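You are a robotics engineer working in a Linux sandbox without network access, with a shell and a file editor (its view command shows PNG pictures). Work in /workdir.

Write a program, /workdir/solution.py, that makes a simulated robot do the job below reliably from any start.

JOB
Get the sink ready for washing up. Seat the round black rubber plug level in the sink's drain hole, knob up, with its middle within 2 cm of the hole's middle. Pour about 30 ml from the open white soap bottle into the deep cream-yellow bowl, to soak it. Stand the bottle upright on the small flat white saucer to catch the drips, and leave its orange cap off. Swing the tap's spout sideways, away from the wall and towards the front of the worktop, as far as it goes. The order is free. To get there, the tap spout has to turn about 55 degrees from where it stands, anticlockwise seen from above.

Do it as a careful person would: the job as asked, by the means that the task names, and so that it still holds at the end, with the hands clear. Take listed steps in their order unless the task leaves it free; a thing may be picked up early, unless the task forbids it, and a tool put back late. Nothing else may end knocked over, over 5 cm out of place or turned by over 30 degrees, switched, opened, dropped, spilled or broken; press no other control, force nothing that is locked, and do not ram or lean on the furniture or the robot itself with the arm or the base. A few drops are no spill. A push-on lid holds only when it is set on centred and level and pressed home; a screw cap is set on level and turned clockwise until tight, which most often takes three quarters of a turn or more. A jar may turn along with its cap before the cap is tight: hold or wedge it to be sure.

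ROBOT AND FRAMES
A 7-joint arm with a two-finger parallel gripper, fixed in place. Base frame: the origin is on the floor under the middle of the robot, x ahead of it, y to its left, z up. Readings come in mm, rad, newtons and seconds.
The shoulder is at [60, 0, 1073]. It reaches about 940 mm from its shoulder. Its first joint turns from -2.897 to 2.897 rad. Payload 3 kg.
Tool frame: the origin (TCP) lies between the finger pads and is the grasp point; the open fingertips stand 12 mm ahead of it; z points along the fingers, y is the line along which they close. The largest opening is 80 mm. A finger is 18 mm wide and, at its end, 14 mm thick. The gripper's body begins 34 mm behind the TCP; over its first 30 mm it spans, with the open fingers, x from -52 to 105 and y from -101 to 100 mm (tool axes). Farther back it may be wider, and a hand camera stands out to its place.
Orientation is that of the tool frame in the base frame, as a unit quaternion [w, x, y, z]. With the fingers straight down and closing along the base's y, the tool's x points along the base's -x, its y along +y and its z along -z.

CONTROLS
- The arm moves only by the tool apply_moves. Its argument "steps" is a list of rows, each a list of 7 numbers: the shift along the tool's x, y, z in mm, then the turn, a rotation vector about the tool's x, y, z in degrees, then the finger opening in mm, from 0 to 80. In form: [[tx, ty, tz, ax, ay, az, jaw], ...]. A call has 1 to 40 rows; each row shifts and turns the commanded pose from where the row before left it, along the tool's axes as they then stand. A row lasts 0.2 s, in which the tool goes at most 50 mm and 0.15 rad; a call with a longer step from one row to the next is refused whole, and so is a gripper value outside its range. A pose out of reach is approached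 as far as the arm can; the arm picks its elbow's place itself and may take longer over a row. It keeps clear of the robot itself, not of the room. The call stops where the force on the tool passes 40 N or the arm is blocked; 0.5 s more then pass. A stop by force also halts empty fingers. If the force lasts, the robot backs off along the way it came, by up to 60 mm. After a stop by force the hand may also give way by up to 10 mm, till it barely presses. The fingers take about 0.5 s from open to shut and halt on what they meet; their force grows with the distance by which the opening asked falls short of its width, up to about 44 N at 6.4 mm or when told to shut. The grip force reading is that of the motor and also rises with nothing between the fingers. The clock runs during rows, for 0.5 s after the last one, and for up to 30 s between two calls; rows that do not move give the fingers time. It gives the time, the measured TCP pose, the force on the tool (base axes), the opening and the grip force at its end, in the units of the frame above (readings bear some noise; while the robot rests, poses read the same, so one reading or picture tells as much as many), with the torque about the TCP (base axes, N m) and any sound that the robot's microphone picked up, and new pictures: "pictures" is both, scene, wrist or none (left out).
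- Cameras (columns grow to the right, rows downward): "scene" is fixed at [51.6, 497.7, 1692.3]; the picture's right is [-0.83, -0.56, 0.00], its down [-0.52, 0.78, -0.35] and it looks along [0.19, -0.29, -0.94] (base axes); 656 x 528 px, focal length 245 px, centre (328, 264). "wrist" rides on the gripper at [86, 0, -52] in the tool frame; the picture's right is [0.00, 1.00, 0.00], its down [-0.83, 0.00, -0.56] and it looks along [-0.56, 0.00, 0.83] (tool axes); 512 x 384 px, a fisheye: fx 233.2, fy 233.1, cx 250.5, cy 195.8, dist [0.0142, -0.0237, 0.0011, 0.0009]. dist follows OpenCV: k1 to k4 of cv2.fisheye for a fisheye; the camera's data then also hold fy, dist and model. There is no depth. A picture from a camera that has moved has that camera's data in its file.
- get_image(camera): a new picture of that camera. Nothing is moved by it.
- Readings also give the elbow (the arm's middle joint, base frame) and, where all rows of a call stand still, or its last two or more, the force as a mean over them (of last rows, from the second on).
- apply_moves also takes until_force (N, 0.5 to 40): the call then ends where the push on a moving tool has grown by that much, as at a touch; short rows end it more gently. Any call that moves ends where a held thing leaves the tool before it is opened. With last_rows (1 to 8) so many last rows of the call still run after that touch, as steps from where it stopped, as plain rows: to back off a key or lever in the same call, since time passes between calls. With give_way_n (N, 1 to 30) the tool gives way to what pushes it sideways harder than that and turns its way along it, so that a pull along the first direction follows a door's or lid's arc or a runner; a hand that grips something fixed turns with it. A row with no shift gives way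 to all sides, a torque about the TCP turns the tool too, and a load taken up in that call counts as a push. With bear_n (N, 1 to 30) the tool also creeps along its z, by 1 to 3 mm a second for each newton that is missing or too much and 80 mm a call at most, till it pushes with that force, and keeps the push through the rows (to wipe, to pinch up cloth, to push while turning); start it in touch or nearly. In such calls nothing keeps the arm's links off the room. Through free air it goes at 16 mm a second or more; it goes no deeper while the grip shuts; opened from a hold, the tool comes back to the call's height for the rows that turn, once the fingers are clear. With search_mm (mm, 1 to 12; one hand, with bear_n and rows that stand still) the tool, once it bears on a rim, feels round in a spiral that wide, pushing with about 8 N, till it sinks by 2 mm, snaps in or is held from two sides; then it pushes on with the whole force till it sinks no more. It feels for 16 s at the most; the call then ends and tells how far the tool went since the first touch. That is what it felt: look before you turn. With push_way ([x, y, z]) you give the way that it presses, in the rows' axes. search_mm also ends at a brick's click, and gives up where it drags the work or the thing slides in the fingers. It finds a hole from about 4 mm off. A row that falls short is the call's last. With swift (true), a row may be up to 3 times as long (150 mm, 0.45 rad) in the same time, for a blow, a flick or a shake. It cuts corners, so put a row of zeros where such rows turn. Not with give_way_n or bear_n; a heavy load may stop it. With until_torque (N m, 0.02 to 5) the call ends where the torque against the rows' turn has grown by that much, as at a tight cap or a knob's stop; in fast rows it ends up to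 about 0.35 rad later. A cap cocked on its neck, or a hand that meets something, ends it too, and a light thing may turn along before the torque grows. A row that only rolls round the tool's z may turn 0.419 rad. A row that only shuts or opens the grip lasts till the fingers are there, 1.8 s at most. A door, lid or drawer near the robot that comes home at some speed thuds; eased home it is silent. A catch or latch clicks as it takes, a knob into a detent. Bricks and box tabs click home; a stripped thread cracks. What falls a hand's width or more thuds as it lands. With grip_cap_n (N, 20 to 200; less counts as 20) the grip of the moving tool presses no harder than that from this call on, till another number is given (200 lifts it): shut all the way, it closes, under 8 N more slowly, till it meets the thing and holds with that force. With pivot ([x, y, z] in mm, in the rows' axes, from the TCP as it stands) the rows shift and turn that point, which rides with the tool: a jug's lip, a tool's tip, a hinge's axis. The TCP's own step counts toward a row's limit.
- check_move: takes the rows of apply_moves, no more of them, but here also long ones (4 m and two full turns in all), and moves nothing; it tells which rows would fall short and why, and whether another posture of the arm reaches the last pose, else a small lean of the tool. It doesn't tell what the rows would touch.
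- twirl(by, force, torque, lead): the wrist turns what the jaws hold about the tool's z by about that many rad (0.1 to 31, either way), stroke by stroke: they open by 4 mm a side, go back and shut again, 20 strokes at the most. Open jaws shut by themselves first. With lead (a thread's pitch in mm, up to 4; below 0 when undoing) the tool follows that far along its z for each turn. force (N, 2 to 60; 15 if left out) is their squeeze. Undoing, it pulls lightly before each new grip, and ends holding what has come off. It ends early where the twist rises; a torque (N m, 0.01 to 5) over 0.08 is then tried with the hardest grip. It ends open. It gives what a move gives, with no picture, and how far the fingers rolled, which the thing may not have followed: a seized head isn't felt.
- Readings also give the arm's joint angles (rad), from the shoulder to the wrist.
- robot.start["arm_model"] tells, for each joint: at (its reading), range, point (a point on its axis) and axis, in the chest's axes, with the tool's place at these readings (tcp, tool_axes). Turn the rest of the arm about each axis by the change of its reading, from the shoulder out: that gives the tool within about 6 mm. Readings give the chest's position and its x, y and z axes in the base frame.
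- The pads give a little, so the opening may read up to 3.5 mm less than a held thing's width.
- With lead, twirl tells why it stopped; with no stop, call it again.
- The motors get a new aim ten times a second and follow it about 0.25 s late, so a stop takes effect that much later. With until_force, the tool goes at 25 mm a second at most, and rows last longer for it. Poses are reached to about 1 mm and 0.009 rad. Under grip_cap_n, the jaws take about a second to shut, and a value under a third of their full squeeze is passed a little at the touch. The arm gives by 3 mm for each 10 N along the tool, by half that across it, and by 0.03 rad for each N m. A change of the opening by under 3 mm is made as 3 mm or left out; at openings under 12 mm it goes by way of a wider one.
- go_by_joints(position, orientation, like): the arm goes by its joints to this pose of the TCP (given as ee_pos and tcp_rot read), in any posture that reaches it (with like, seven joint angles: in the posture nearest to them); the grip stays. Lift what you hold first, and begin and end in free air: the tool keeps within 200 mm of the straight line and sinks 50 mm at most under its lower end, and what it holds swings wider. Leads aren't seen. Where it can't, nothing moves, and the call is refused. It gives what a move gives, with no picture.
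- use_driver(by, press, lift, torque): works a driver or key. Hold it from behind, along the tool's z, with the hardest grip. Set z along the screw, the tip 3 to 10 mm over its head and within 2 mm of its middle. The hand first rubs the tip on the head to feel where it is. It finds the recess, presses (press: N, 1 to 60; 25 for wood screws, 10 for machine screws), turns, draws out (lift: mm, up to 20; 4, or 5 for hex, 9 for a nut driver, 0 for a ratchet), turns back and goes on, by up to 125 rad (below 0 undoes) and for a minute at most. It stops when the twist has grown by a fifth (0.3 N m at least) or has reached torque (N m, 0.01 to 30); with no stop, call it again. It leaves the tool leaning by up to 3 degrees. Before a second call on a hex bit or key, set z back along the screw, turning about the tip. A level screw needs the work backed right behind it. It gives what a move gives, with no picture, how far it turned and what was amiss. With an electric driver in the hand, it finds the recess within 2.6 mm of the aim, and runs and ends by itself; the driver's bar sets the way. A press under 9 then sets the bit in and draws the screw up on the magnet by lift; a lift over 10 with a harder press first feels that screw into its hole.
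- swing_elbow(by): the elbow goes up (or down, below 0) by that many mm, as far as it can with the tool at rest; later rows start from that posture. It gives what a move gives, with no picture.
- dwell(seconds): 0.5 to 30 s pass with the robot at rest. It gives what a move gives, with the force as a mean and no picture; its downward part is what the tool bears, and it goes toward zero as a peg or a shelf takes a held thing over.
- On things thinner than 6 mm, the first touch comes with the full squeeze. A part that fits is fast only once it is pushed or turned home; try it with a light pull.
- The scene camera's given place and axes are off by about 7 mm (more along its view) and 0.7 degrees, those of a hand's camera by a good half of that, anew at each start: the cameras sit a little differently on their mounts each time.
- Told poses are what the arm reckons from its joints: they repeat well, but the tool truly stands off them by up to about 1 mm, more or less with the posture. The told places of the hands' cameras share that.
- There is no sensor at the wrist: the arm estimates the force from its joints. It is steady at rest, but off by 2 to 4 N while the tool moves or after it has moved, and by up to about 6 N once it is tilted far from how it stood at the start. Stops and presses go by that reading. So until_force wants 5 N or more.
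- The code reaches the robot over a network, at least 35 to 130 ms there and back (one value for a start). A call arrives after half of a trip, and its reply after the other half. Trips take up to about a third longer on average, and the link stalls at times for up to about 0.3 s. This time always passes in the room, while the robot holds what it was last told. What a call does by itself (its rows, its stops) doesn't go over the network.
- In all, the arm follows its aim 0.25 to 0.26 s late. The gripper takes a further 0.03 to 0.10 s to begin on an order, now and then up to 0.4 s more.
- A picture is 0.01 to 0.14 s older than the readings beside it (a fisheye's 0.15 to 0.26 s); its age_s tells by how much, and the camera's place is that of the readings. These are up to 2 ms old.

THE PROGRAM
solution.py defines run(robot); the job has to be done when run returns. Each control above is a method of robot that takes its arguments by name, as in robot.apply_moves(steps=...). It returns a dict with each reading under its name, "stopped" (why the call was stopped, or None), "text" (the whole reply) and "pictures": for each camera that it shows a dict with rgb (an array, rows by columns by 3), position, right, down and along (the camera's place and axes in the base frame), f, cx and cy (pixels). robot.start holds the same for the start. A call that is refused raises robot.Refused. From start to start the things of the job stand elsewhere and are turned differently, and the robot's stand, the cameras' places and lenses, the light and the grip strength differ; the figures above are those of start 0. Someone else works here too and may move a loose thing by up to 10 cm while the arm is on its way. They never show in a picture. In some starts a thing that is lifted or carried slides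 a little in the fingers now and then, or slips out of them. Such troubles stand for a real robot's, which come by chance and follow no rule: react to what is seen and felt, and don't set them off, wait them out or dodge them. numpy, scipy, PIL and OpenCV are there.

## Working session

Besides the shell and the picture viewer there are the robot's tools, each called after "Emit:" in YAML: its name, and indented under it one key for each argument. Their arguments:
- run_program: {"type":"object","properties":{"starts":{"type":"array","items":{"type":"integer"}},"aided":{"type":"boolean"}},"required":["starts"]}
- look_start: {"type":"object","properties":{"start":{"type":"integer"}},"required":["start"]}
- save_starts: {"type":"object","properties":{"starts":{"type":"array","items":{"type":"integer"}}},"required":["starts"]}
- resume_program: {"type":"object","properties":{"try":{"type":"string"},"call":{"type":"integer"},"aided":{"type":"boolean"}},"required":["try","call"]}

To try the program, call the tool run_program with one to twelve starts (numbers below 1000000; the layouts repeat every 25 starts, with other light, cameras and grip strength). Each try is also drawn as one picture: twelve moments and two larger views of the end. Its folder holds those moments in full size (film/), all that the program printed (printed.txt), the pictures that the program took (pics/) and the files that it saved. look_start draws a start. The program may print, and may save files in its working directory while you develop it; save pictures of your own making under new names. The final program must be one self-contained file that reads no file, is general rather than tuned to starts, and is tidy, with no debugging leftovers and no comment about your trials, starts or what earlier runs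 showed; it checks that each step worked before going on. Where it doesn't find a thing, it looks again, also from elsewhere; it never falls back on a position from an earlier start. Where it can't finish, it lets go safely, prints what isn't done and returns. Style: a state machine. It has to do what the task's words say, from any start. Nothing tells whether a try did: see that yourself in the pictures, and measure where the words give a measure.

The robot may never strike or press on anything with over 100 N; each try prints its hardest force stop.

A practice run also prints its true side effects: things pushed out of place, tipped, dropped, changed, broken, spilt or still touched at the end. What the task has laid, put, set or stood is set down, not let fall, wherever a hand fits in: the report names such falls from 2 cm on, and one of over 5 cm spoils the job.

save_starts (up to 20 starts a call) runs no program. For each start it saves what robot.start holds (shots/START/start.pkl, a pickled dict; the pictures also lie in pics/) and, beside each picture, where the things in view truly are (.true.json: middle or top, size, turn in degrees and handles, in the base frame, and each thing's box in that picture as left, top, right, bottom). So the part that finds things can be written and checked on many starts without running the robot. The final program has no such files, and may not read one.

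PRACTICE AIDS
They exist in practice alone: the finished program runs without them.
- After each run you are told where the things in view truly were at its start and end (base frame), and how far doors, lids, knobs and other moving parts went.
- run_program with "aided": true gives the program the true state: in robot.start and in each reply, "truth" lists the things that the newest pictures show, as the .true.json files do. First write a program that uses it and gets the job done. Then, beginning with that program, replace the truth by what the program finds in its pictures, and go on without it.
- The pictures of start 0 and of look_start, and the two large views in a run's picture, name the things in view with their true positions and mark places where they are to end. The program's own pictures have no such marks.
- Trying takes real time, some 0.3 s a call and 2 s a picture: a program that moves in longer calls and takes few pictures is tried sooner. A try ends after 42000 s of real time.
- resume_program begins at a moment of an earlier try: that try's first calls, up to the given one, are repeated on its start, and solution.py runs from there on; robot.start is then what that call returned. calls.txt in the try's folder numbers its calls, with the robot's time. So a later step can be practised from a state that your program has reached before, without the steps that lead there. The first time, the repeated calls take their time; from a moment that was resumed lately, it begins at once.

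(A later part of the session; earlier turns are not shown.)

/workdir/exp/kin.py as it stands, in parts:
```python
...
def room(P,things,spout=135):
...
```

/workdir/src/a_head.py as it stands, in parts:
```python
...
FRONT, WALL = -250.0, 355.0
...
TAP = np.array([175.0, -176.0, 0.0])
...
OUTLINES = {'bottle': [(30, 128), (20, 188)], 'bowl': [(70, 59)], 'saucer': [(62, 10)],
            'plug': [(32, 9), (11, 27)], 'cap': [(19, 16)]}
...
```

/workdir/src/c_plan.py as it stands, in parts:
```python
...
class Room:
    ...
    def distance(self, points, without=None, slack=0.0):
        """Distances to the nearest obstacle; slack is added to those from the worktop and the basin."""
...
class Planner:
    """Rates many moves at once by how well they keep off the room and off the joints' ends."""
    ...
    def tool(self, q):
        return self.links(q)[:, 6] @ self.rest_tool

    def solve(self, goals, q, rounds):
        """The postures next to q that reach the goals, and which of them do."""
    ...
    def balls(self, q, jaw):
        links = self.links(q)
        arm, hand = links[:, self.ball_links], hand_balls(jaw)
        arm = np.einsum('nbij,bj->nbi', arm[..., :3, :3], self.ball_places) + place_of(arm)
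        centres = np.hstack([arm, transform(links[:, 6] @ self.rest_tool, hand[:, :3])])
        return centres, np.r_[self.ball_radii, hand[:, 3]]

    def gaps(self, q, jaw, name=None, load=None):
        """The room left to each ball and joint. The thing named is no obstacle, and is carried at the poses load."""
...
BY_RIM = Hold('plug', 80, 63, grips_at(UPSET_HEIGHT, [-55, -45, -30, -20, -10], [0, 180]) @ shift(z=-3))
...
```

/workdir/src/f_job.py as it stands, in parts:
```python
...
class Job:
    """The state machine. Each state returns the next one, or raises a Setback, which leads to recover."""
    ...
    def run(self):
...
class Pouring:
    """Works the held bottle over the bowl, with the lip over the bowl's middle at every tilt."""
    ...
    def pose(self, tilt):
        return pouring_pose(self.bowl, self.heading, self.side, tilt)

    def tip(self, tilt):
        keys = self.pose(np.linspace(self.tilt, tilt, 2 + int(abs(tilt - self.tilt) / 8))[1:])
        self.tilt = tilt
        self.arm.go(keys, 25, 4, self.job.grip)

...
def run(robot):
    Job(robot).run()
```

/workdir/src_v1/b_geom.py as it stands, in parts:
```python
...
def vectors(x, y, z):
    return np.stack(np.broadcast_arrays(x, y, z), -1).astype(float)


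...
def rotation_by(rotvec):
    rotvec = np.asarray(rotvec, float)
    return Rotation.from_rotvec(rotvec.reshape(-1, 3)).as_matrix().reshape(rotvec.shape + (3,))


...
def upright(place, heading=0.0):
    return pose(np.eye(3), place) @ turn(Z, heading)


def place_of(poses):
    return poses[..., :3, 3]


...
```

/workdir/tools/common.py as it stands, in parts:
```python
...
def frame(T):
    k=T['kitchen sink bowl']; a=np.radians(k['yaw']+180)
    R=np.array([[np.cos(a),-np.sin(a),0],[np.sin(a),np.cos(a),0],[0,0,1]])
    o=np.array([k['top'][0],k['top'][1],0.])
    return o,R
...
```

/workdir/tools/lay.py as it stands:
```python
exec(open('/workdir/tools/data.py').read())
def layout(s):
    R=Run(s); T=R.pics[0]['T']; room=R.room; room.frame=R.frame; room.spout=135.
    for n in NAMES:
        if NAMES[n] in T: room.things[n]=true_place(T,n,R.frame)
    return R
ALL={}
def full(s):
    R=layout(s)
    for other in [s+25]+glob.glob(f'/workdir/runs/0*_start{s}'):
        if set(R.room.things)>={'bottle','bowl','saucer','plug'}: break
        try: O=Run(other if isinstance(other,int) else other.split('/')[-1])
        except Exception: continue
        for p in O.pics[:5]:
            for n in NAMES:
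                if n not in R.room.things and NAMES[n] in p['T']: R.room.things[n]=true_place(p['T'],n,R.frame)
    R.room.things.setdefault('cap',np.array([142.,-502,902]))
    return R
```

```bash
cd /workdir && cat > tools/dry.py <<'P'
"""dry run of the state machine with a kinematic robot and true places: python tools/dry.py starts... [jitter=N] [upset]"""
exec(open('/workdir/tools/lay.py').read()); exec(compile(open('/workdir/src/f_job.py').read(),'f_job','exec'))
class Fake:
    class Refused(Exception): pass
    def __init__(s,R):
        s.start=R.start; s.P=R.planner; s.frame=R.frame; s.q=np.array(R.start['joint angles']); s.w=80; s.t=0; s.least={}; s.tag=''
    def read(s,stopped=None):
        T=s.frame@s.P.tool(s.q[None])[0]
        return {'ee_pos':place_of(T),'tcp_rot':np.roll(Rotation.from_matrix(T[:3,:3]).as_quat(),1),'joint angles':s.q,'grip_width':s.w,'stopped':stopped}
    def note(s,qs,kind):
        j=s.job; g=j.planner.gaps(np.array(qs),s.w,'spout' if s.tag=='swing_spout' else j.name if s.tag!='survey' else None)[:,:-7].min()
        if j.sink_known and 'bottle' in j.things and g<s.least.get(kind,(99,))[0]: s.least[kind]=(round(g),s.tag)
    def apply_moves(s,steps,until_force=None):
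        T=s.P.tool(s.q[None])[0]; qs=[]; stop=None; j=s.job
        for r in steps:
            T=T@pose(rotation_by(np.radians(r[3:6])),r[:3]); s.q=s.P.solve(T[None],s.q[None],6)[0][0]; qs.append(s.q); s.t+=.2
            assert norm(r[:3])<=50 and np.radians(norm(r[3:6]))<=.15,r
            s.w=r[6] if r[6] else 22 if s.tag=='swing_spout' else j.plan.hold.width
            if until_force==7 and j.grip is not None:
                f=place_of(T@inv(j.grip)); g=763 if f[1]>-150 else 908 if f[1]<-600 else 902
                if f[2]<g+(25 if j.plan.hold is BY_RIM else 0): stop='touch'; break
            if until_force==12 and s.tag=='swing_spout' and np.degrees(np.arctan2(T[1,3]-TAP[1],T[0,3]-TAP[0]))%360>191: stop='touch'; break
        s.t+=.7; s.note(qs,'rows'); return s.read(stop)
    def go_by_joints(s,position,orientation,like):
        s.note(np.linspace(s.q,like,30),'joints'); s.q=np.array(like); s.t+=2; s.far=min(getattr(s,'far',0),s.P.tool(s.q[None])[0][0,3]); return s.read()
    def dwell(s,seconds): s.t+=seconds; return s.read()
class V0:
    def hide(s,p): pass
def dry(seed,jit=0,upset=False):
    R=full(seed%25); true=dict(R.room.things); rng=np.random.default_rng(seed)
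    if jit:
        n=['bottle','plug','bowl','saucer'][seed//25%4]
        for _ in range(200):
            a=rng.uniform(0,6.3); p=true[n]+rng.uniform(40,100)*vectors(np.cos(a),np.sin(a),0)
            if R.room.distance(p+10*Z,n,np.inf)>OUTLINES[n][0][0]+3 and p[0]>FRONT+OUTLINES[n][0][0] and p[1]<-205: true[n]=p; break
    if upset=='basin': true['plug']=vectors(*rng.uniform(-90,90,2),749)
    robot=Fake(R); job=robot.job=Job(robot); job.room.frame=R.frame; job.sink_known=True; log=[]; state={'u':2 if upset else 0}
    job.find_sink=lambda:job.survey; job.arm.look=lambda *a,**k:V0(); job.refind=lambda *a:True; job.check_grip=lambda:V0(); job.saucer_gone=lambda:False; job.look_past=lambda *a,**k:V0()
    def find(name,views):
        if name=='spout': job.room.spout=job.room.spout or 135.
        else: job.things.setdefault(name,true[name])
        if name=='plug': job.upset=state['u']>0; job.knob_heading=None if state['u']==2 else rng.uniform(0,360); state['u']-=1
        return True
    job.find=find
    for n in 'survey plan_grasp close_in grasp move_clear pour stand_bottle seat_plug swing_spout recover'.split():
        def w(f=getattr(job,n),n=n):
            robot.tag=n; r=f()
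            if n=='plan_grasp': log.append('%s %.0f'%([k for k,v in globals().items() if v is job.plan.hold][0][3:],job.plan.cost))
            return r
        w.__name__=n; setattr(job,n,w)
    t=time.process_time(); job.run(); _p(seed,*log,'|',robot.least,'far %d t %d cpu %d'%(robot.far,robot.t,time.process_time()-t),'|',*OUT[:4]); OUT.clear()
OUT=[]; _p=print
def print(*a): OUT.append(' '.join(map(str,a))[:60])
held_grip=lambda n,v,g,s:(g,1); plug_in_drain=lambda v:upright((0,0,763.)); search=lambda *a:(np.zeros(3),1)
Pouring.prime=lambda s:s.tip(50) or s.tip(90) or True; Pouring.dose=lambda s:True
A=sys.argv[1:]
for s in A:
    if s.isdigit(): dry(int(s),'jitter' in A,'basin' if 'basin' in A else 'upset' in A)
P
export OMP_NUM_THREADS=1 OPENBLAS_NUM_THREADS=1; (python tools/dry.py $(seq 0 12) > /tmp/a.txt 2>&1 &  python tools/dry.py $(seq 13 24) > /tmp/b.txt 2>&1; wait); cat /tmp/a.txt /tmp/b.txt | cut -c1-220
```

```text
0 BODY 14 KNOB 24 | {'joints': (51, 'survey'), 'rows': (15, 'seat_plug')} far -407 t 177 cpu 13 | survey: the arm fell short survey: no free way for the arm All done.
1 BODY 14 KNOB 12 | {'joints': (51, 'survey'), 'rows': (15, 'seat_plug')} far -349 t 144 cpu 11 | All done.
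2 BODY 14 KNOB_ASLANT 8 | {'joints': (57, 'close_in'), 'rows': (24, 'pour')} far -225 t 73 cpu 25 | close_in: no free way for the arm survey: no free way for the arm survey: no free way for the arm survey: no free way fo
3 BODY 14 KNOB 7 | {'joints': (47, 'survey'), 'rows': (22, 'seat_plug')} far -170 t 134 cpu 12 | All done.
4 NECK 16 BODY 14 KNOB 9 | {'rows': (22, 'seat_plug'), 'joints': (51, 'survey')} far -187 t 155 cpu 18 | All done.
5 BODY 14 KNOB 7 | {'joints': (43, 'close_in'), 'rows': (22, 'seat_plug')} far -169 t 131 cpu 12 | All done.
6 BODY 14 KNOB 16 | {'joints': (25, 'close_in'), 'rows': (18, 'seat_plug')} far -170 t 138 cpu 9 | All done.
7 BODY 14 KNOB 9 | {'joints': (43, 'swing_spout'), 'rows': (19, 'seat_plug')} far -199 t 125 cpu 10 | All done.
8 BODY 14 KNOB_ASLANT 26 KNOB 10 | {'joints': (51, 'survey'), 'rows': (12, 'close_in')} far -395 t 156 cpu 13 | All done.
9 BODY 14 KNOB 16 | {'joints': (29, 'survey'), 'rows': (19, 'seat_plug')} far -265 t 156 cpu 15 | swing_spout: no free way for the arm All done.
10 BODY 14 KNOB 12 | {'joints': (51, 'survey'), 'rows': (15, 'seat_plug')} far -200 t 146 cpu 13 | All done.
11 BODY 14 KNOB 7 | {'joints': (51, 'survey'), 'rows': (22, 'seat_plug')} far -240 t 122 cpu 12 | All done.
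12 BODY 14 KNOB_ASLANT 5 KNOB 7 | {'joints': (34, 'swing_spout'), 'rows': (22, 'seat_plug')} far -170 t 152 cpu 32 | All done.
13 NECK 21 BODY 14 KNOB 15 | {'rows': (19, 'close_in'), 'joints': (51, 'survey')} far -170 t 153 cpu 25 | All done.
14 BODY 14 KNOB 8 | {'joints': (51, 'survey'), 'rows': (20, 'seat_plug')} far -211 t 129 cpu 12 | All done.
15 BODY 14 KNOB 8 | {'joints': (51, 'survey'), 'rows': (21, 'seat_plug')} far -342 t 128 cpu 12 | All done.
16 BODY 14 KNOB 7 | {'joints': (51, 'survey'), 'rows': (21, 'seat_plug')} far -266 t 119 cpu 11 | All done.
17 BODY 14 KNOB 11 | {'joints': (48, 'close_in'), 'rows': (22, 'seat_plug')} far -170 t 122 cpu 13 | All done.
18 BODY 14 KNOB 13 | {'joints': (29, 'close_in'), 'rows': (14, 'seat_plug')} far -169 t 146 cpu 15 | All done.
19 BODY 14 KNOB 10 | {'joints': (51, 'survey'), 'rows': (22, 'seat_plug')} far -300 t 141 cpu 12 | All done.
20 NECK 11 BODY 14 KNOB 7 | {'rows': (22, 'seat_plug'), 'joints': (38, 'close_in')} far -227 t 165 cpu 15 | All done.
21 BODY 14 KNOB 12 | {'joints': (57, 'close_in'), 'rows': (24, 'pour')} far -170 t 64 cpu 26 | close_in: no free way for the arm survey: no free way for the arm survey: no free way for the arm survey: no free way for the
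22 BODY 14 KNOB 17 | {'joints': (51, 'survey'), 'rows': (8, 'seat_plug')} far -207 t 136 cpu 11 | All done.
23 BODY 14 KNOB 7 | {'joints': (51, 'survey'), 'rows': (22, 'seat_plug')} far -214 t 126 cpu 12 | All done.
24 BODY 14 KNOB 7 | {'joints': (56, 'close_in'), 'rows': (24, 'pour')} far -170 t 66 cpu 26 | close_in: no free way for the arm survey: no free way for the arm survey: no free way for the arm survey: no free way for the 
```

```bash
cd /workdir && export OMP_NUM_THREADS=1 OPENBLAS_NUM_THREADS=1; cat > /tmp/t.py <<'P'
import sys; args=sys.argv[1:]; sys.argv=['x']
exec(open('/workdir/tools/dry.py').read())
_d=Planner.detour; N=[0]
def detour(self,q,goal,jaw,ls):
    try: return _d(self,q,goal,jaw,ls)
    except Setback:
        N[0]+=1
        if N[0]<3:
            for n,a in (('from',q),('to',goal)):
                g=self.gaps(a[None],jaw)[0]; c,r=self.balls(a[None],jaw); k=g[:-7].argmin(); _p('  ',n,np.degrees(a).round(),place_of(self.tool(a[None]))[0],'gap',g[k].round(),k,c[0,k],'joint',g[-7:].min().round())
            g=self.gaps(np.linspace(q,goal,12),jaw)[:,:-7]; _p('   line',g.min(1).round(),g.argmin(1))
        raise
Planner.detour=detour
_w=Planner.way_out
def way_out(self,q,jaw):
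    r=_w(self,q,jaw)
    if r[0]==110 and r[1]==200 and N[0]<3: _p('   long way out from',np.degrees(q).round(),place_of(self.tool(q[None]))[0],self.gaps(q[None],jaw)[0,:-7].min().round(),self.gaps(q[None],jaw)[0,-7:].min().round())
    return r
Planner.way_out=way_out
for s in args: N[0]=0; dry(int(s))
P
(python /tmp/t.py 0 2 9 > /tmp/a.txt 2>&1 & python /tmp/t.py 21 24 > /tmp/b.txt 2>&1; wait); cat /tmp/a.txt /tmp/b.txt | cut -c1-200
```

```text
   long way out from [ 62. -15.  24.  92.   6. 102.  86.] [-235.6   14.8 1352. ] -1.0 53.0
   long way out from [118.  57.  -2.   6.  -5. 179. 114.] [-395.9  135.6 1245.4] 0.0 -4.0
   long way out from [ 164.   86.  -99.  170. -164.  179.  -83.] [-385.6  -37.9 1154. ] -38.0 -4.0
   from [ 133.   79. -115.  138. -105.  170.   -7.] [-318.1 -124.5 1349.3] gap -30.0 2 [-535.3   -4.8 1133.7] joint 12.0
   to [ 83. -27. -11. 122.  -5.  85.  29.] [-170. -150. 1230.] gap 99.0 38 [-170. -150. 1485.] joint 86.0
   line [ -30.  -17.  -27.  -74. -102. -115. -105.  -93.  -95.  -53.   20.   99.] [ 2  2 13 13 13 38 38 34 28 49 49 38]
   long way out from [ 133.   79. -115.  138. -105.  170.   -7.] [-318.1 -124.5 1349.3] -30.0 12.0
0 BODY 14 KNOB 24 | {'joints': (51, 'survey'), 'rows': (15, 'seat_plug')} far -407 t 177 cpu 13 | survey: the arm fell short survey: no free way for the arm All done.
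   from [-40.  46.  28.  70.  39. 106.  59.] [-193.1 -861.7 1053.6] gap 68.0 49 [-167.1 -874.6 1052.9] joint 88.0
   to [  8.  -5.  71. 120. -47.  61. -78.] [ -73.7 -134.2 1123.2] gap 75.0 16 [ -42.2  -49.7 1160.6] joint 91.0
   line [ 68.  10. -27. -26.  31. 112. 121. 108. 105. 116.  83.  75.] [49 46 20 17 17 17 38 38 38 38 16 16]
   from [-40.  46.  28.  70.  39. 106.  59.] [-193.1 -861.7 1053.6] gap 75.0 49 [-151.5 -883.6 1052.9] joint 88.0
   to [ 65. -15.   6. 112.   2.  83.  25.] [-170. -150. 1230.] gap 99.0 38 [-170. -150. 1485.] joint 105.0
   line [ 75.   7. -15.  32.  99. 107.  90.  75.  46.  27.  48.  99.] [49 46 18 32 32 13 13 38 38 38 38 38]
2 BODY 14 KNOB_ASLANT 8 | {'joints': (57, 'close_in'), 'rows': (24, 'pour')} far -225 t 73 cpu 23 | close_in: no free way for the arm survey: no free way for the arm survey: no free way for the arm su
   from [ 11.  14.  -5. 134.  42.  21. 103.] [-26.6 -26.6 888.4] gap 30.0 43 [ 17.2  17.2 984.3] joint 24.0
   to [  4.   0.   4. 110. -29.  55.  67.] [  40.6  -41.6 1173.3] gap 51.0 49 [  71.1  -12.7 1171.5] joint 87.0
   line [ 30.   0. -25. -16.   2.   5.   6.   3.  16.  35.  30.  51.] [43 27 26 27 27 41 41 41 41 46 46 49]
9 BODY 14 KNOB 16 | {'joints': (29, 'survey'), 'rows': (19, 'seat_plug')} far -265 t 156 cpu 14 | swing_spout: no free way for the arm All done.
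   from [-17.  37. -16.  82.  74.  97.  57.] [-169.4 -893.8 1053.6] gap 68.0 49 [-153.3 -918.  1052.9] joint 103.0
   to [ 57. -15. -10. 133. -10.  70. -38.] [-108.4 -324.8 1079.1] gap 139.0 5 [-550.1 -275.2 1401.8] joint 68.0
   line [ 68.  -1. -22.  18.  58.  78.  77.  81.  86.  97. 118. 139.] [49 49 26 30 35 46 46 46 46 46 46  5]
   from [-17.  37. -16.  82.  74.  97.  57.] [-169.4 -893.8 1053.6] gap 75.0 49 [-144.3 -933.6 1052.9] joint 103.0
   to [ 54. -27.  12. 122.   5.  85.  19.] [-170. -150. 1230.] gap 99.0 38 [-170. -150. 1485.] joint 86.0
   line [ 75. -15.   2.  75. 141.  84.  60.  52.  31.  21.  46.  99.] [49 49 41 42 11 13 13 13 38 38 38 38]
21 BODY 14 KNOB 12 | {'joints': (57, 'close_in'), 'rows': (24, 'pour')} far -170 t 64 cpu 23 | close_in: no free way for the arm survey: no free way for the arm survey: no free way for the arm survey:
   from [-24.  41. -18.  75.  72. 105.  56.] [-245.8 -929.2 1053.6] gap 68.0 49 [-229.7 -953.4 1052.9] joint 96.0
   to [ 43. -18.   4. 138. -10.  57.  74.] [ -91.  -322.9 1079.1] gap 115.0 5 [-567.3 -253.5 1397.9] joint 58.0
   line [ 68.   2. -30.  -4.  43. 110.  93.  84.  89.  95. 119. 115.] [49 49 24 30 35 36 49 49 49 49 49  5]
   from [-24.  41. -18.  75.  72. 105.  56.] [-245.8 -929.2 1053.6] gap 75.0 49 [-220.7 -969.  1052.9] joint 96.0
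   to [ 49. -28.  15. 122.   7.  85.  17.] [-170. -150. 1230.] gap 88.0 13 [-278.   -96.8 1437. ] joint 86.0
   line [ 75.  -2.  -9.  73. 151. 103.  55.  45.  26.  16.  43.  88.] [49 49 41 35 36 12 13 13 38 38 38 13]
24 BODY 14 KNOB 7 | {'joints': (56, 'close_in'), 'rows': (24, 'pour')} far -170 t 66 cpu 22 | close_in: no free way for the arm survey: no free way for the arm survey: no free way for the arm survey: 
```

```bash
cd /workdir && ls && wc -l src/* && cat src/a_head.py src/b_geom.py
```

```text
__pycache__
exp
log.txt
pics
runs
shots
solution.py
src
src_v1
start0
tools
view
   42 src/a_head.py
   91 src/b_geom.py
  335 src/c_plan.py
  314 src/d_see.py
  116 src/e_arm.py
  504 src/f_job.py
 1402 total
"""Gets the sink ready for washing up: soap into the bowl, bottle onto the saucer, plug in, spout round.

All places are in the sink's frame, which is found in the pictures: its origin lies on the floor under the
drain, x points to the wall, y away from the drainer and z up. Lengths are in mm and poses are 4 x 4 matrices.
The pose of a loose thing is that of the middle of its foot; a grip is the tool's pose in the thing's frame.
"""
from collections import namedtuple
from contextlib import suppress

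import cv2
import numpy as np
from numpy.linalg import inv, norm
from scipy.optimize import least_squares
from scipy.spatial.transform import Rotation

X, Y, Z = np.eye(3)

# The kitchen.
WORKTOP, PLATE, BASIN_FLOOR, PLUG_SEAT = 900.0, 902.0, 749.0, 763.0
FRONT, WALL = -250.0, 355.0
PLATE_X, PLATE_Y = (-202.0, 229.5), (-592.6, 205.8)
TAP = np.array([175.0, -176.0, 0.0])
SPOUT = [((0, 0, 1104.5), (167, 0, 1114), 10.9), ((168, 0, 1098), (191, 0, 992), 7.8)]  # At heading 0 from the tap.
SPOUT_BACK, SPOUT_FRONT = 105.0, 190.0
LEVER = [((175, -176, 930), (130, -215, 988), 22), ((130, -215, 998), (88, -251, 1003), 10),
         ((88, -251, 1003), (60, -274, 975), 10)]
CUPBOARDS = [((-25, -520, 1510), (400, 440, 2000)), ((-150, -1700, 1500), (400, -1000, 2000))]
KETTLE = ((221.0, -865.0, WORKTOP), 105, 250)
POST = np.array([(-162.0, 160.0, 740.0), (-162.0, 160.0, 1800.0)])  # On the robot's table, in the base frame.

# The loose things, as stacks of (radius, height).
OUTLINES = {'bottle': [(30, 128), (20, 188)], 'bowl': [(70, 59)], 'saucer': [(62, 10)],
            'plug': [(32, 9), (11, 27)], 'cap': [(19, 16)]}
MOUTH_HEIGHT, MOUTH_RADIUS = 188.0, 14.0
SAUCER_FLOOR = 8.0
UPSET_HEIGHT = 26.0  # Of the middle of the plug's disc, when the plug lies on its knob.


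class Setback(Exception):
    """A step did not go as planned."""


# ---------------------------------------------------------------------------------------------- geometry

def pose(rotation, position):
    """Poses from rotation matrices and positions."""
    rotation, position = np.asarray(rotation, float), np.asarray(position, float)
    result = np.tile(np.eye(4), np.broadcast_shapes(rotation.shape[:-2], position.shape[:-1]) + (1, 1))
    result[..., :3, :3], result[..., :3, 3] = rotation, position
    return result


def vectors(x, y, z):
    return np.stack(np.broadcast_arrays(x, y, z), -1).astype(float)


def shift(x=0.0, y=0.0, z=0.0):
    return pose(np.eye(3), vectors(x, y, z))


def rotation_by(rotvec):
    rotvec = np.asarray(rotvec, float)
    return Rotation.from_rotvec(rotvec.reshape(-1, 3)).as_matrix().reshape(rotvec.shape + (3,))


def rotvec_of(poses):
    return Rotation.from_matrix(poses[..., :3, :3].reshape(-1, 3, 3)).as_rotvec().reshape(poses.shape[:-2] + (3,))


def turn(axis, degrees):
    return pose(rotation_by(np.multiply.outer(np.radians(degrees), axis)), np.zeros(3))


def lean(tilt, roll=0.0):
    """The fingers lean from straight down towards x; the camera trails at roll 0 and leads at roll 180."""
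    return turn(Y, 180 - np.asarray(tilt)) @ turn(Z, roll)


def upright(place, heading=0.0):
    return pose(np.eye(3), place) @ turn(Z, heading)


def place_of(poses):
    return poses[..., :3, 3]


def heading_of(one):
    return np.degrees(np.arctan2(one[1, 0], one[0, 0]))


def transform(poses, points):
    return points @ poses[..., :3, :3].swapaxes(-1, -2) + poses[..., None, :3, 3]


def combinations(*choices):
    return [grid.ravel() for grid in np.meshgrid(*choices, indexing='ij')]


def stack(keys):
    """Routes [..., key, 4, 4] from a list of their key poses."""
    return np.stack(np.broadcast_arrays(*keys), -3)


def interpolate(keys, step, angle, carried=np.eye(4)):
    """Fills routes with poses so that a frame carried along goes at most step mm and angle degrees at a time."""
    filled = []
    for k in range(1, keys.shape[-3]):
        a, b = keys[..., k - 1, :, :], keys[..., k, :, :]
        way, rotvec = place_of(b) - place_of(a), rotvec_of(inv(a) @ b)
        swing = norm(np.cross(rotvec, place_of(carried)), axis=-1)
        count = np.maximum((norm(way, axis=-1) + swing) / step, np.degrees(norm(rotvec, axis=-1)) / angle)
        count = max(1, int(np.ceil(count.max())))
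        filled += [pose(a[..., :3, :3] @ rotation_by(rotvec * part), place_of(a) + way * part) @ carried
                   for part in np.arange(1, count + 1) / count]
    return stack(filled)


def rod_distance(points, a, b, radius):
    a, way = np.asarray(a, float), np.subtract(b, a)
    along = np.clip((points - a) @ way / (way @ way), 0, 1)
    return norm(points - a - along[..., None] * way, axis=-1) - radius


def outside(excess):
    """Signed distance to a box, from how far a point exceeds it in each direction."""
    return norm(np.maximum(excess, 0), axis=-1) + np.minimum(excess.max(-1), 0)


def drum_distance(points, foot, radius, height):
    off = points - foot
    return outside(np.stack([np.hypot(off[..., 0], off[..., 1]) - radius, off[..., 2] - height], -1))
```

```bash
cd /workdir && cat src/c_plan.py
```

```text
# ---------------------------------------------------------------------------------------------- planning

class Room:
    """What stands where, and how far points are from it. The spout and the bottle may be anywhere until seen."""

    def __init__(self, mast):
        self.frame = np.eye(4)
        self.things = {}
        self.spout = None
        self.mast = pose(np.eye(3), mast)
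        self.mounts = {'wrist': np.eye(4), 'scene': np.eye(4)}

    def distance(self, points, without=None, slack=0.0):
        """Distances to the nearest obstacle; slack is added to those from the worktop and the basin."""
        height = points[..., 2]
        inside = 60 - outside(np.abs(points[..., :2] - (5, 0)) - (85, 90))
        basin = np.minimum(outside(np.stack([inside, height - PLATE], -1)), height - BASIN_FLOOR)
        worktop = outside(np.stack([FRONT - points[..., 0], height - PLATE], -1))
        rods = LEVER + [(TAP + 900 * Z, TAP + 975 * Z, 24), (TAP + 975 * Z, TAP + 1095 * Z, 16),
                        (*transform(inv(self.frame), POST), 35)]
        if without != 'spout':
            headings = np.linspace(SPOUT_BACK, SPOUT_FRONT, 5) if self.spout is None else [self.spout]
            rods += [(*transform(upright(TAP, heading), np.array([a, b])), radius + 4)
                     for heading in headings for a, b, radius in SPOUT]
        boxes = CUPBOARDS + ([] if 'bottle' in self.things else [((FRONT, -1000, 0), (WALL, -180, 1100))])
        distances = [np.maximum(worktop, basin) + slack, WALL - points[..., 0], drum_distance(points, *KETTLE),
                     norm(points - place_of(inv(self.frame) @ self.mast), axis=-1) - 50]
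        distances += [outside(np.maximum(low - points, points - high)) for low, high in boxes]
        distances += [rod_distance(points, *rod) for rod in rods]
        distances += [drum_distance(points, place, *drum) for name, place in self.things.items()
                      for drum in OUTLINES[name] if name != without]
        return np.min(distances, 0)

    def hand_gap(self, tools, jaw, without=None, slack=0.0):
        """The room that the hand alone has."""
        balls = hand_balls(jaw)
        return (self.distance(transform(tools, balls[:, :3]), without, slack) - balls[:, 3]).min(-1)


def hand_balls(jaw):
    """Balls (x, y, z, radius) that fill the hand, its camera and its fingers."""
    palm = [(0, y, z, r) for y in np.linspace(-82, 82, 7) for z, r in ((-53, 20), (-76, 24))]
    flange = [(0, 0, -118, 44), (0, -42, -126, 34), (-14, -68, -120, 24), (14, -68, -120, 24), (0, 75, -106, 14)]
    flange += [(0, 0, z, 48) for z in (-150, -185, -220, -255)]
    box = [(-37, y, z, 17) for y in (-12, 12) for z in (-61, -82)]
    camera = [(91, 0, -69, 21), (62, 0, -84, 12), (42, 0, -95, 12)]
    fingers = [(0, side * (jaw / 2 + out), z, r) for side in (-1, 1)
               for out, z, r in ((7, 2, 9), (8, -12, 10), (14, -28, 13))]
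    return np.array(palm + flange + box + camera + fingers, float)


LOAD_BALLS = {'bottle': np.array([(0, 0, z, r) for z, r in ((32, 24), (65, 24), (100, 24), (135, 20), (172, 11))], float),
              'plug': np.array([(20 * np.cos(a), 20 * np.sin(a), 12, 8) for a in np.arange(6) * np.pi / 3])}
FINGER_BALLS = len(hand_balls(0)) - 6
LEAST_GAP = 2.0
Grasp = namedtuple('Grasp', 'hold heading grip hover cost')


class Planner:
    """Rates many moves at once by how well they keep off the room and off the joints' ends."""

    EFFORT = np.array([2, 2, 2, 1.5, 0.8, 0.8, 0.5]) * 0.15

    def __init__(self, start, room):
        self.room = room
        self.random = np.random.default_rng(0)
        model = start['arm_model']
        self.chest = pose(np.transpose(start['chest axes']), start['chest position'])
        self.rest, (self.low, self.high) = np.array(model['at']), np.transpose(model['range'])
        self.points, self.axes = np.array(model['point']), np.array(model['axis'])
        self.axes /= norm(self.axes, axis=1, keepdims=True)
        self.rest_tool = pose(Rotation.from_matrix(np.transpose(model['tool_axes'])).as_matrix(), model['tcp'])
        p, a = self.points, self.axes
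        balls = [(2, p[1] + t * (p[2] - p[1]), 62) for t in (0.4, 0.7, 1)]
        balls += [(3, p[3] + t * a[3], 60) for t in (-55, 0, 55)]
        balls += [(4, p[4] - back * a[4] + aside * a[5], r) for back, aside, r in (
            (330, 0, 60), (280, 0, 60), (225, 0, 60), (180, 50, 45), (130, 82, 35), (90, 88, 35), (50, 92, 35),
            (0, 82, 50), (0, 35, 52), (0, -5, 52))]
        self.ball_links, self.ball_places, self.ball_radii = (np.array(column) for column in zip(*balls))

    def links(self, q):
        link, links = inv(self.room.frame) @ self.chest, []
        for point, axis, angle in zip(self.points, self.axes, (q - self.rest).T):
            rotation = rotation_by(angle[:, None] * axis)
            link = link @ pose(rotation, point - rotation @ point)
            links.append(link)
        return stack(links)

    def tool(self, q):
        return self.links(q)[:, 6] @ self.rest_tool

    def solve(self, goals, q, rounds):
        """The postures next to q that reach the goals, and which of them do."""
        for left in range(rounds, -1, -1):
            links = self.links(q)
            tool = links[:, 6] @ self.rest_tool
            miss = np.hstack([(place_of(goals) - place_of(tool)) / 300,
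                              rotvec_of(goals[..., :3, :3] @ tool[:, :3, :3].swapaxes(1, 2))])
            size = norm(miss, axis=1)
            if not left:
                return q, size < 0.01
            axes = np.einsum('njab,jb->nja', links[..., :3, :3], self.axes)
            points = np.einsum('njab,jb->nja', links[..., :3, :3], self.points) + place_of(links)
            slopes = np.concatenate([np.cross(axes, place_of(tool)[:, None] - points) / 300, axes], 2)
            miss *= np.minimum(1, 0.5 / (size + 1e-9))[:, None]
            change = slopes @ np.linalg.solve(slopes.swapaxes(1, 2) @ slopes + 2e-3 * np.eye(6), miss[..., None])
            q = np.clip(q + change[..., 0], self.low, self.high)

    def postures(self, goals, count):
        """Up to count postures for each goal, with the numbers of their goals."""
        which = np.repeat(np.arange(len(goals)), count)
        middle, span = (self.low + self.high) / 2, (self.high - self.low) / 2
        seeds = middle + span * self.random.uniform(-1, 1, (len(which), 7)) * (0.5, 0.4, 0.4, 0.5, 0.8, 0.7, 0.9)
        q, reached = self.solve(goals[which], seeds, 30)
        return q[reached], which[reached]

    def balls(self, q, jaw):
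        links = self.links(q)
        arm, hand = links[:, self.ball_links], hand_balls(jaw)
        arm = np.einsum('nbij,bj->nbi', arm[..., :3, :3], self.ball_places) + place_of(arm)
        centres = np.hstack([arm, transform(links[:, 6] @ self.rest_tool, hand[:, :3])])
        return centres, np.r_[self.ball_radii, hand[:, 3]]

    def gaps(self, q, jaw, name=None, load=None):
        """The room left to each ball and joint. The thing named is no obstacle, and is carried at the poses load."""
        centres, radii = self.balls(q, jaw)
        if load is not None:
            centres = np.hstack([centres, transform(load, LOAD_BALLS[name][:, :3])])
            radii = np.r_[radii, LOAD_BALLS[name][:, 3]]
        slack = 25.0 * (np.arange(len(radii)) >= len(self.ball_radii) + FINGER_BALLS) if name else 0.0
        return np.hstack([self.room.distance(centres, name, slack) - radii,
                          100 * (np.minimum(q - self.low, self.high - q) - 0.04)])

    def follow(self, q, paths, jaw, name=None, grips=None):
        """The cost of taking the tool along paths, and the postures at their ends."""
        q, effort = q.copy(), np.zeros(len(q))
        least = self.gaps(q, jaw, name, None if grips is None else self.tool(q) @ inv(grips))
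        least = np.maximum(least, 2 * LEAST_GAP)
        for goals in paths.swapaxes(0, 1):
            on = least.min(1) > LEAST_GAP
            if not on.any():
                break
            new, reached = self.solve(goals[on], q[on], 3)
            gaps = self.gaps(new, jaw, name, None if grips is None else goals[on] @ inv(grips[on]))
            least[on] = np.minimum(least[on], gaps * reached[:, None])
            effort[on] += self.effort(new - q[on])
            q[on] = new
        return risk(least) + effort, q

    def way_out(self, q, jaw):
        """How far the tool goes back, and then up, to get from a posture into the open; and the posture there."""
        back, rise = combinations([0, 55, WITHDRAWAL], [0, 60, 120, 200])
        routes = interpolate(retreat(self.tool(q[None])[0], back, rise), 25, 18)
        cost, ends = self.follow(np.tile(q, (len(back), 1)), routes, jaw)
        cost += 0.5 * np.maximum(50 - self.gaps(ends, jaw)[:, :-7].min(1), 0) + 0.004 * (back + rise)
        best = cost.argmin() if np.isfinite(cost).any() else -1
        return back[best], rise[best], ends[best]

    def detour(self, q, goal, jaw, least_spread):
        """Postures that lead from q to goal, by a short way through one posture in between that keeps well clear."""
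        spread = np.linspace(least_spread, 0.7, 300)[:, None] * self.random.normal(size=(300, 7))
        vias = np.clip((q + goal) / 2 + spread, self.low + 0.1, self.high - 0.1)
        vias = vias[np.argsort(self.effort(vias - q) + self.effort(goal - vias))]
        at_ends = self.gaps(np.array([q, goal]), jaw)[:, :-7].min(0)
        for clearance in (60, 40, 25):
            needed = np.clip(0.8 * at_ends, 10, clearance)
            for via in vias[(self.gaps(vias, jaw)[:, :-7] > needed).all(1)][:80]:
                if (self.gaps(self.stages([q, via, goal], 0.006), jaw)[:, :-7] > needed).all():
                    return self.stages([q, via, goal] if least_spread or norm(2 * via - q - goal) > 1e-6 else [q, goal], 0.2)
        raise Setback('no free way for the arm')

    def effort(self, change):
        return norm(change * self.EFFORT, axis=-1)

    def stages(self, corners, effort):
        """Postures along straight lines between corners, no more than an effort apart."""
        return np.vstack([np.linspace(a, b, int(self.effort(b - a) / effort) + 2)[1:] for a, b in zip(corners, corners[1:])])

    def carry(self, q, grips, hold, routes, release):
        """Costs [posture, route] of taking a held thing along routes, and the postures at their first keys."""
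        shape = len(q), len(routes)
        q, grips = np.repeat(q, shape[1], 0), np.repeat(grips, shape[1], 0)
        routes = np.tile(routes, (shape[0], 1, 1, 1))
        there = interpolate(lead_in(self.tool(q) @ inv(grips), routes[:, 0]), 35, 15, grips)
        cost, first = self.follow(q, there, hold.width, hold.name, grips)
        on = np.isfinite(cost)
        if on.any():
            more, q = self.follow(first[on], interpolate(routes[on], 35, 18, grips[on]), hold.width, hold.name, grips[on])
            if release:
                away = interpolate(retreat(routes[on, -1] @ grips[on], WITHDRAWAL, 0)[:, :2], 40, 18)
                more += self.follow(q, away, hold.opening, hold.name)[0]
            cost[on] += more
        cost += 0.06 * np.maximum(routes[:, 0, 2, 3] - PLATE - 20, 0)  # What is carried low can't fall far.
        return cost.reshape(shape), first.reshape(shape + (7,))

    def pick(self, now, hold, tasks, headings=np.arange(-180, 180, 7.5)):
        """The best grasp by which a thing is taken up so that the tasks (routes, release) can follow, if any."""
        heading, which = combinations(headings, np.arange(len(hold.grips)))
        grips = hold.grips[which]
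        grasps = upright(self.room.things[hold.name], heading) @ grips
        free = np.flatnonzero(self.room.hand_gap(grasps, hold.opening, hold.name, 25) > LEAST_GAP)
        if not len(free):
            return None
        q, which = self.postures(grasps[free], 1500 // (len(free) + 30))
        which = free[which]
        if len(q):
            backwards = approach(hold, grasps[which])[:, [-1, -1, 1, 0]]
            cost, hover = self.follow(q, interpolate(backwards, 25, 18), hold.opening, hold.name)
            cost += 0.5 * self.effort(hover - now)
            source = cheapest(cost, which, 1, 36)
            q, cost = q[source], cost[source]
        for routes, release in tasks:
            if not len(q):
                break
            more, first = self.carry(q, grips[which[source]], hold, routes, release)
            more = (cost[:, None] + more).ravel()
            best = cheapest(more, np.repeat(source, len(routes)), 2, 16)
            q, cost, source = first.reshape(-1, 7)[best], more[best], source[best // len(routes)]
        if not len(q):
            return None
        return Grasp(hold, heading[which[source[0]]], grips[which[source[0]]], hover[source[0]], cost[0])


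def risk(gaps, reach=8):
    each = np.exp(-np.maximum(gaps, 0) / reach)
    return np.where(gaps.min(1) > LEAST_GAP, 20 * each.max(1) + 4 * each.sum(1), np.inf)


def cheapest(costs, groups, each, count):
    """The numbers of the lowest finite costs, with only so many from each group."""
    chosen, taken = [], {}
    for index in np.argsort(costs)[:np.isfinite(costs).sum()]:
        taken[groups[index]] = taken.get(groups[index], 0) + 1
        if taken[groups[index]] <= each:
            chosen.append(index)
    return np.array(chosen[:count], int)


# ---------------------------------------------------------------------------------------------- grips and routes

HEADINGS = np.arange(-180.0, 180.0, 15.0)
APPROACH_KEYS = 5
WITHDRAWAL = 110.0
SET_DOWN = 12.0  # The last stretch down is felt.
CARRY_HEIGHTS = (978.0, 1030.0)


def grips_at(height, tilts, rolls):
    return shift(z=height) @ lean(*combinations(tilts, rolls))


# The ways to hold a thing: its name, the fingers' opening before and on it, and the grips to choose from.
Hold = namedtuple('Hold', 'name opening width grips')
BY_BODY = Hold('bottle', 80, 58, grips_at(110, [70], [180]))
BY_NECK = Hold('bottle', 70, 34, grips_at(177, [10, 25, 40, 55], [180]))
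BY_KNOB = Hold('plug', 44, 19, grips_at(24, [0, 10, 20], [0, 180]))
BY_KNOB_ASLANT = Hold('plug', 44, 19, grips_at(25, [25, 35, 45, 55], [0, 180]))
BY_RIM = Hold('plug', 80, 63, grips_at(UPSET_HEIGHT, [-55, -45, -30, -20, -10], [0, 180]) @ shift(z=-3))
TURN_OVER = shift(z=UPSET_HEIGHT + 6) @ turn(Y, -75) @ shift(z=-UPSET_HEIGHT)  # Lifts the knob of an upset plug.


def approach(hold, grasps):
    """Key poses of the tool from a hover to the grasp."""
    far = grasps @ shift(z=-125)
    return stack([shift(z=90 if hold.name == 'bottle' else 30) @ far, far, grasps @ shift(z=-85),
                  grasps @ shift(z=-55), grasps])


def retreat(tool, back, rise):
    """Key poses of a tool that goes back along its fingers and then up."""
    behind = tool @ shift(z=-np.asarray(back))
    return stack([tool, behind, shift(z=rise) @ behind])


def lead_in(start, goal):
    """Key poses of a held thing that rises to the goal's height before it goes across."""
    rise = np.maximum(place_of(goal)[..., 2] - place_of(start)[..., 2], 0)
    return stack([start, shift(z=rise) @ start, goal])


def put_routes(place, heights):
    heading, height = combinations(HEADINGS, heights)
    return stack([upright(vectors(place[0], place[1], height), heading), upright(place + SET_DOWN * Z, heading)])


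def drain_routes():
    heading, x, height = combinations(HEADINGS, [-110, -65], [PLATE + 16, 975])
    return stack([upright(vectors(x, -240, height), heading), upright(vectors(x, -20, PLATE + 16), heading),
                  upright(vectors(x / 2, 0, 850), heading), upright((0, 0, PLUG_SEAT + 45), heading),
                  upright((0, 0, PLUG_SEAT + SET_DOWN), heading)])


def free_routes(room, name):
    """Routes to near spots on the drainer where the thing is easy to take."""
    spots = vectors(*combinations(np.arange(-130, 61, 24), np.arange(-540, -225, 24), [PLATE]))
    beside = room.distance(spots + 8 * Z, name, np.inf) - OUTLINES[name][0][0]
    hold = BY_BODY if name == 'bottle' else BY_KNOB
    grasps = upright(spots[:, None, None], HEADINGS[::2, None]) @ hold.grips
    worth = np.minimum(room.hand_gap(grasps, hold.opening, name, np.inf).max((1, 2)), 35) + np.minimum(beside, 30)
    worth -= 0.1 * norm(spots - room.things[name], axis=1)
    cells = [tuple(cell) for cell in spots // 72]
    best = cheapest(np.where(beside > 12, -worth, np.inf), cells, 1, 4)
    return np.concatenate([put_routes(spots[k], (PLATE + 13,) + CARRY_HEIGHTS) for k in best])


def pouring_pose(bowl, heading, side, tilt, foot=CARRY_HEIGHTS[0]):
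    """The bottle's pose with its lip over the bowl, tilted towards a side of the hand's heading."""
    slope = np.radians(tilt)
    height = np.maximum(foot + MOUTH_HEIGHT * np.cos(slope) + 16 * np.sin(slope), bowl[2] + 105)
    lip = upright(vectors(bowl[0], bowl[1], height), heading + side) @ shift(x=12)
    return lip @ turn(Y, tilt) @ shift(-MOUTH_RADIUS, 0, -MOUTH_HEIGHT) @ turn(Z, -side)


POUR_HEADINGS, POUR_SIDES, POUR_FEET = combinations(HEADINGS, [-45.0, 45.0], CARRY_HEIGHTS)


def pour_routes(bowl):
    return stack([pouring_pose(bowl, POUR_HEADINGS, POUR_SIDES, 0, POUR_FEET)]
                 + [pouring_pose(bowl, POUR_HEADINGS, POUR_SIDES, tilt) for tilt in range(0, 97, 16)])


def spout_routes(heading):
    """Routes of the tool that comes down astride the spout, swings it to the front and leaves; and their grips."""
    aside, tilt, roll = combinations([0, -30, 30], [0, 15, 30], [0, 180])
    grips = shift(x=150, z=1104) @ turn(X, aside) @ turn(Z, 180) @ lean(tilt, roll)
    arc = upright(TAP, np.linspace(heading, SPOUT_FRONT + 2, 7)) @ grips[:, None]
    return np.concatenate([arc[:, :1] @ shift(z=-80), arc, arc[:, -1:] @ shift(z=-80)], 1), grips


def lookouts(swerve):
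    """For each of three views over the basin, the worktop and the drainer: tool poses that give it, best first."""
    more, slant, aside = combinations([0, 60, 120], [0, 12], [0, -25, 25])
    return [upright(vectors(-170 - more / 2, -150 - more, 1230), swerve + aside) @ lean(slant),
            upright(vectors(-170 - more / 2, -650 + more, 1200), aside - swerve) @ lean(slant),
            upright(vectors(-30 - more, -400, 1230), 90 + 4 * swerve + aside) @ lean(25 + slant, 180)]
```

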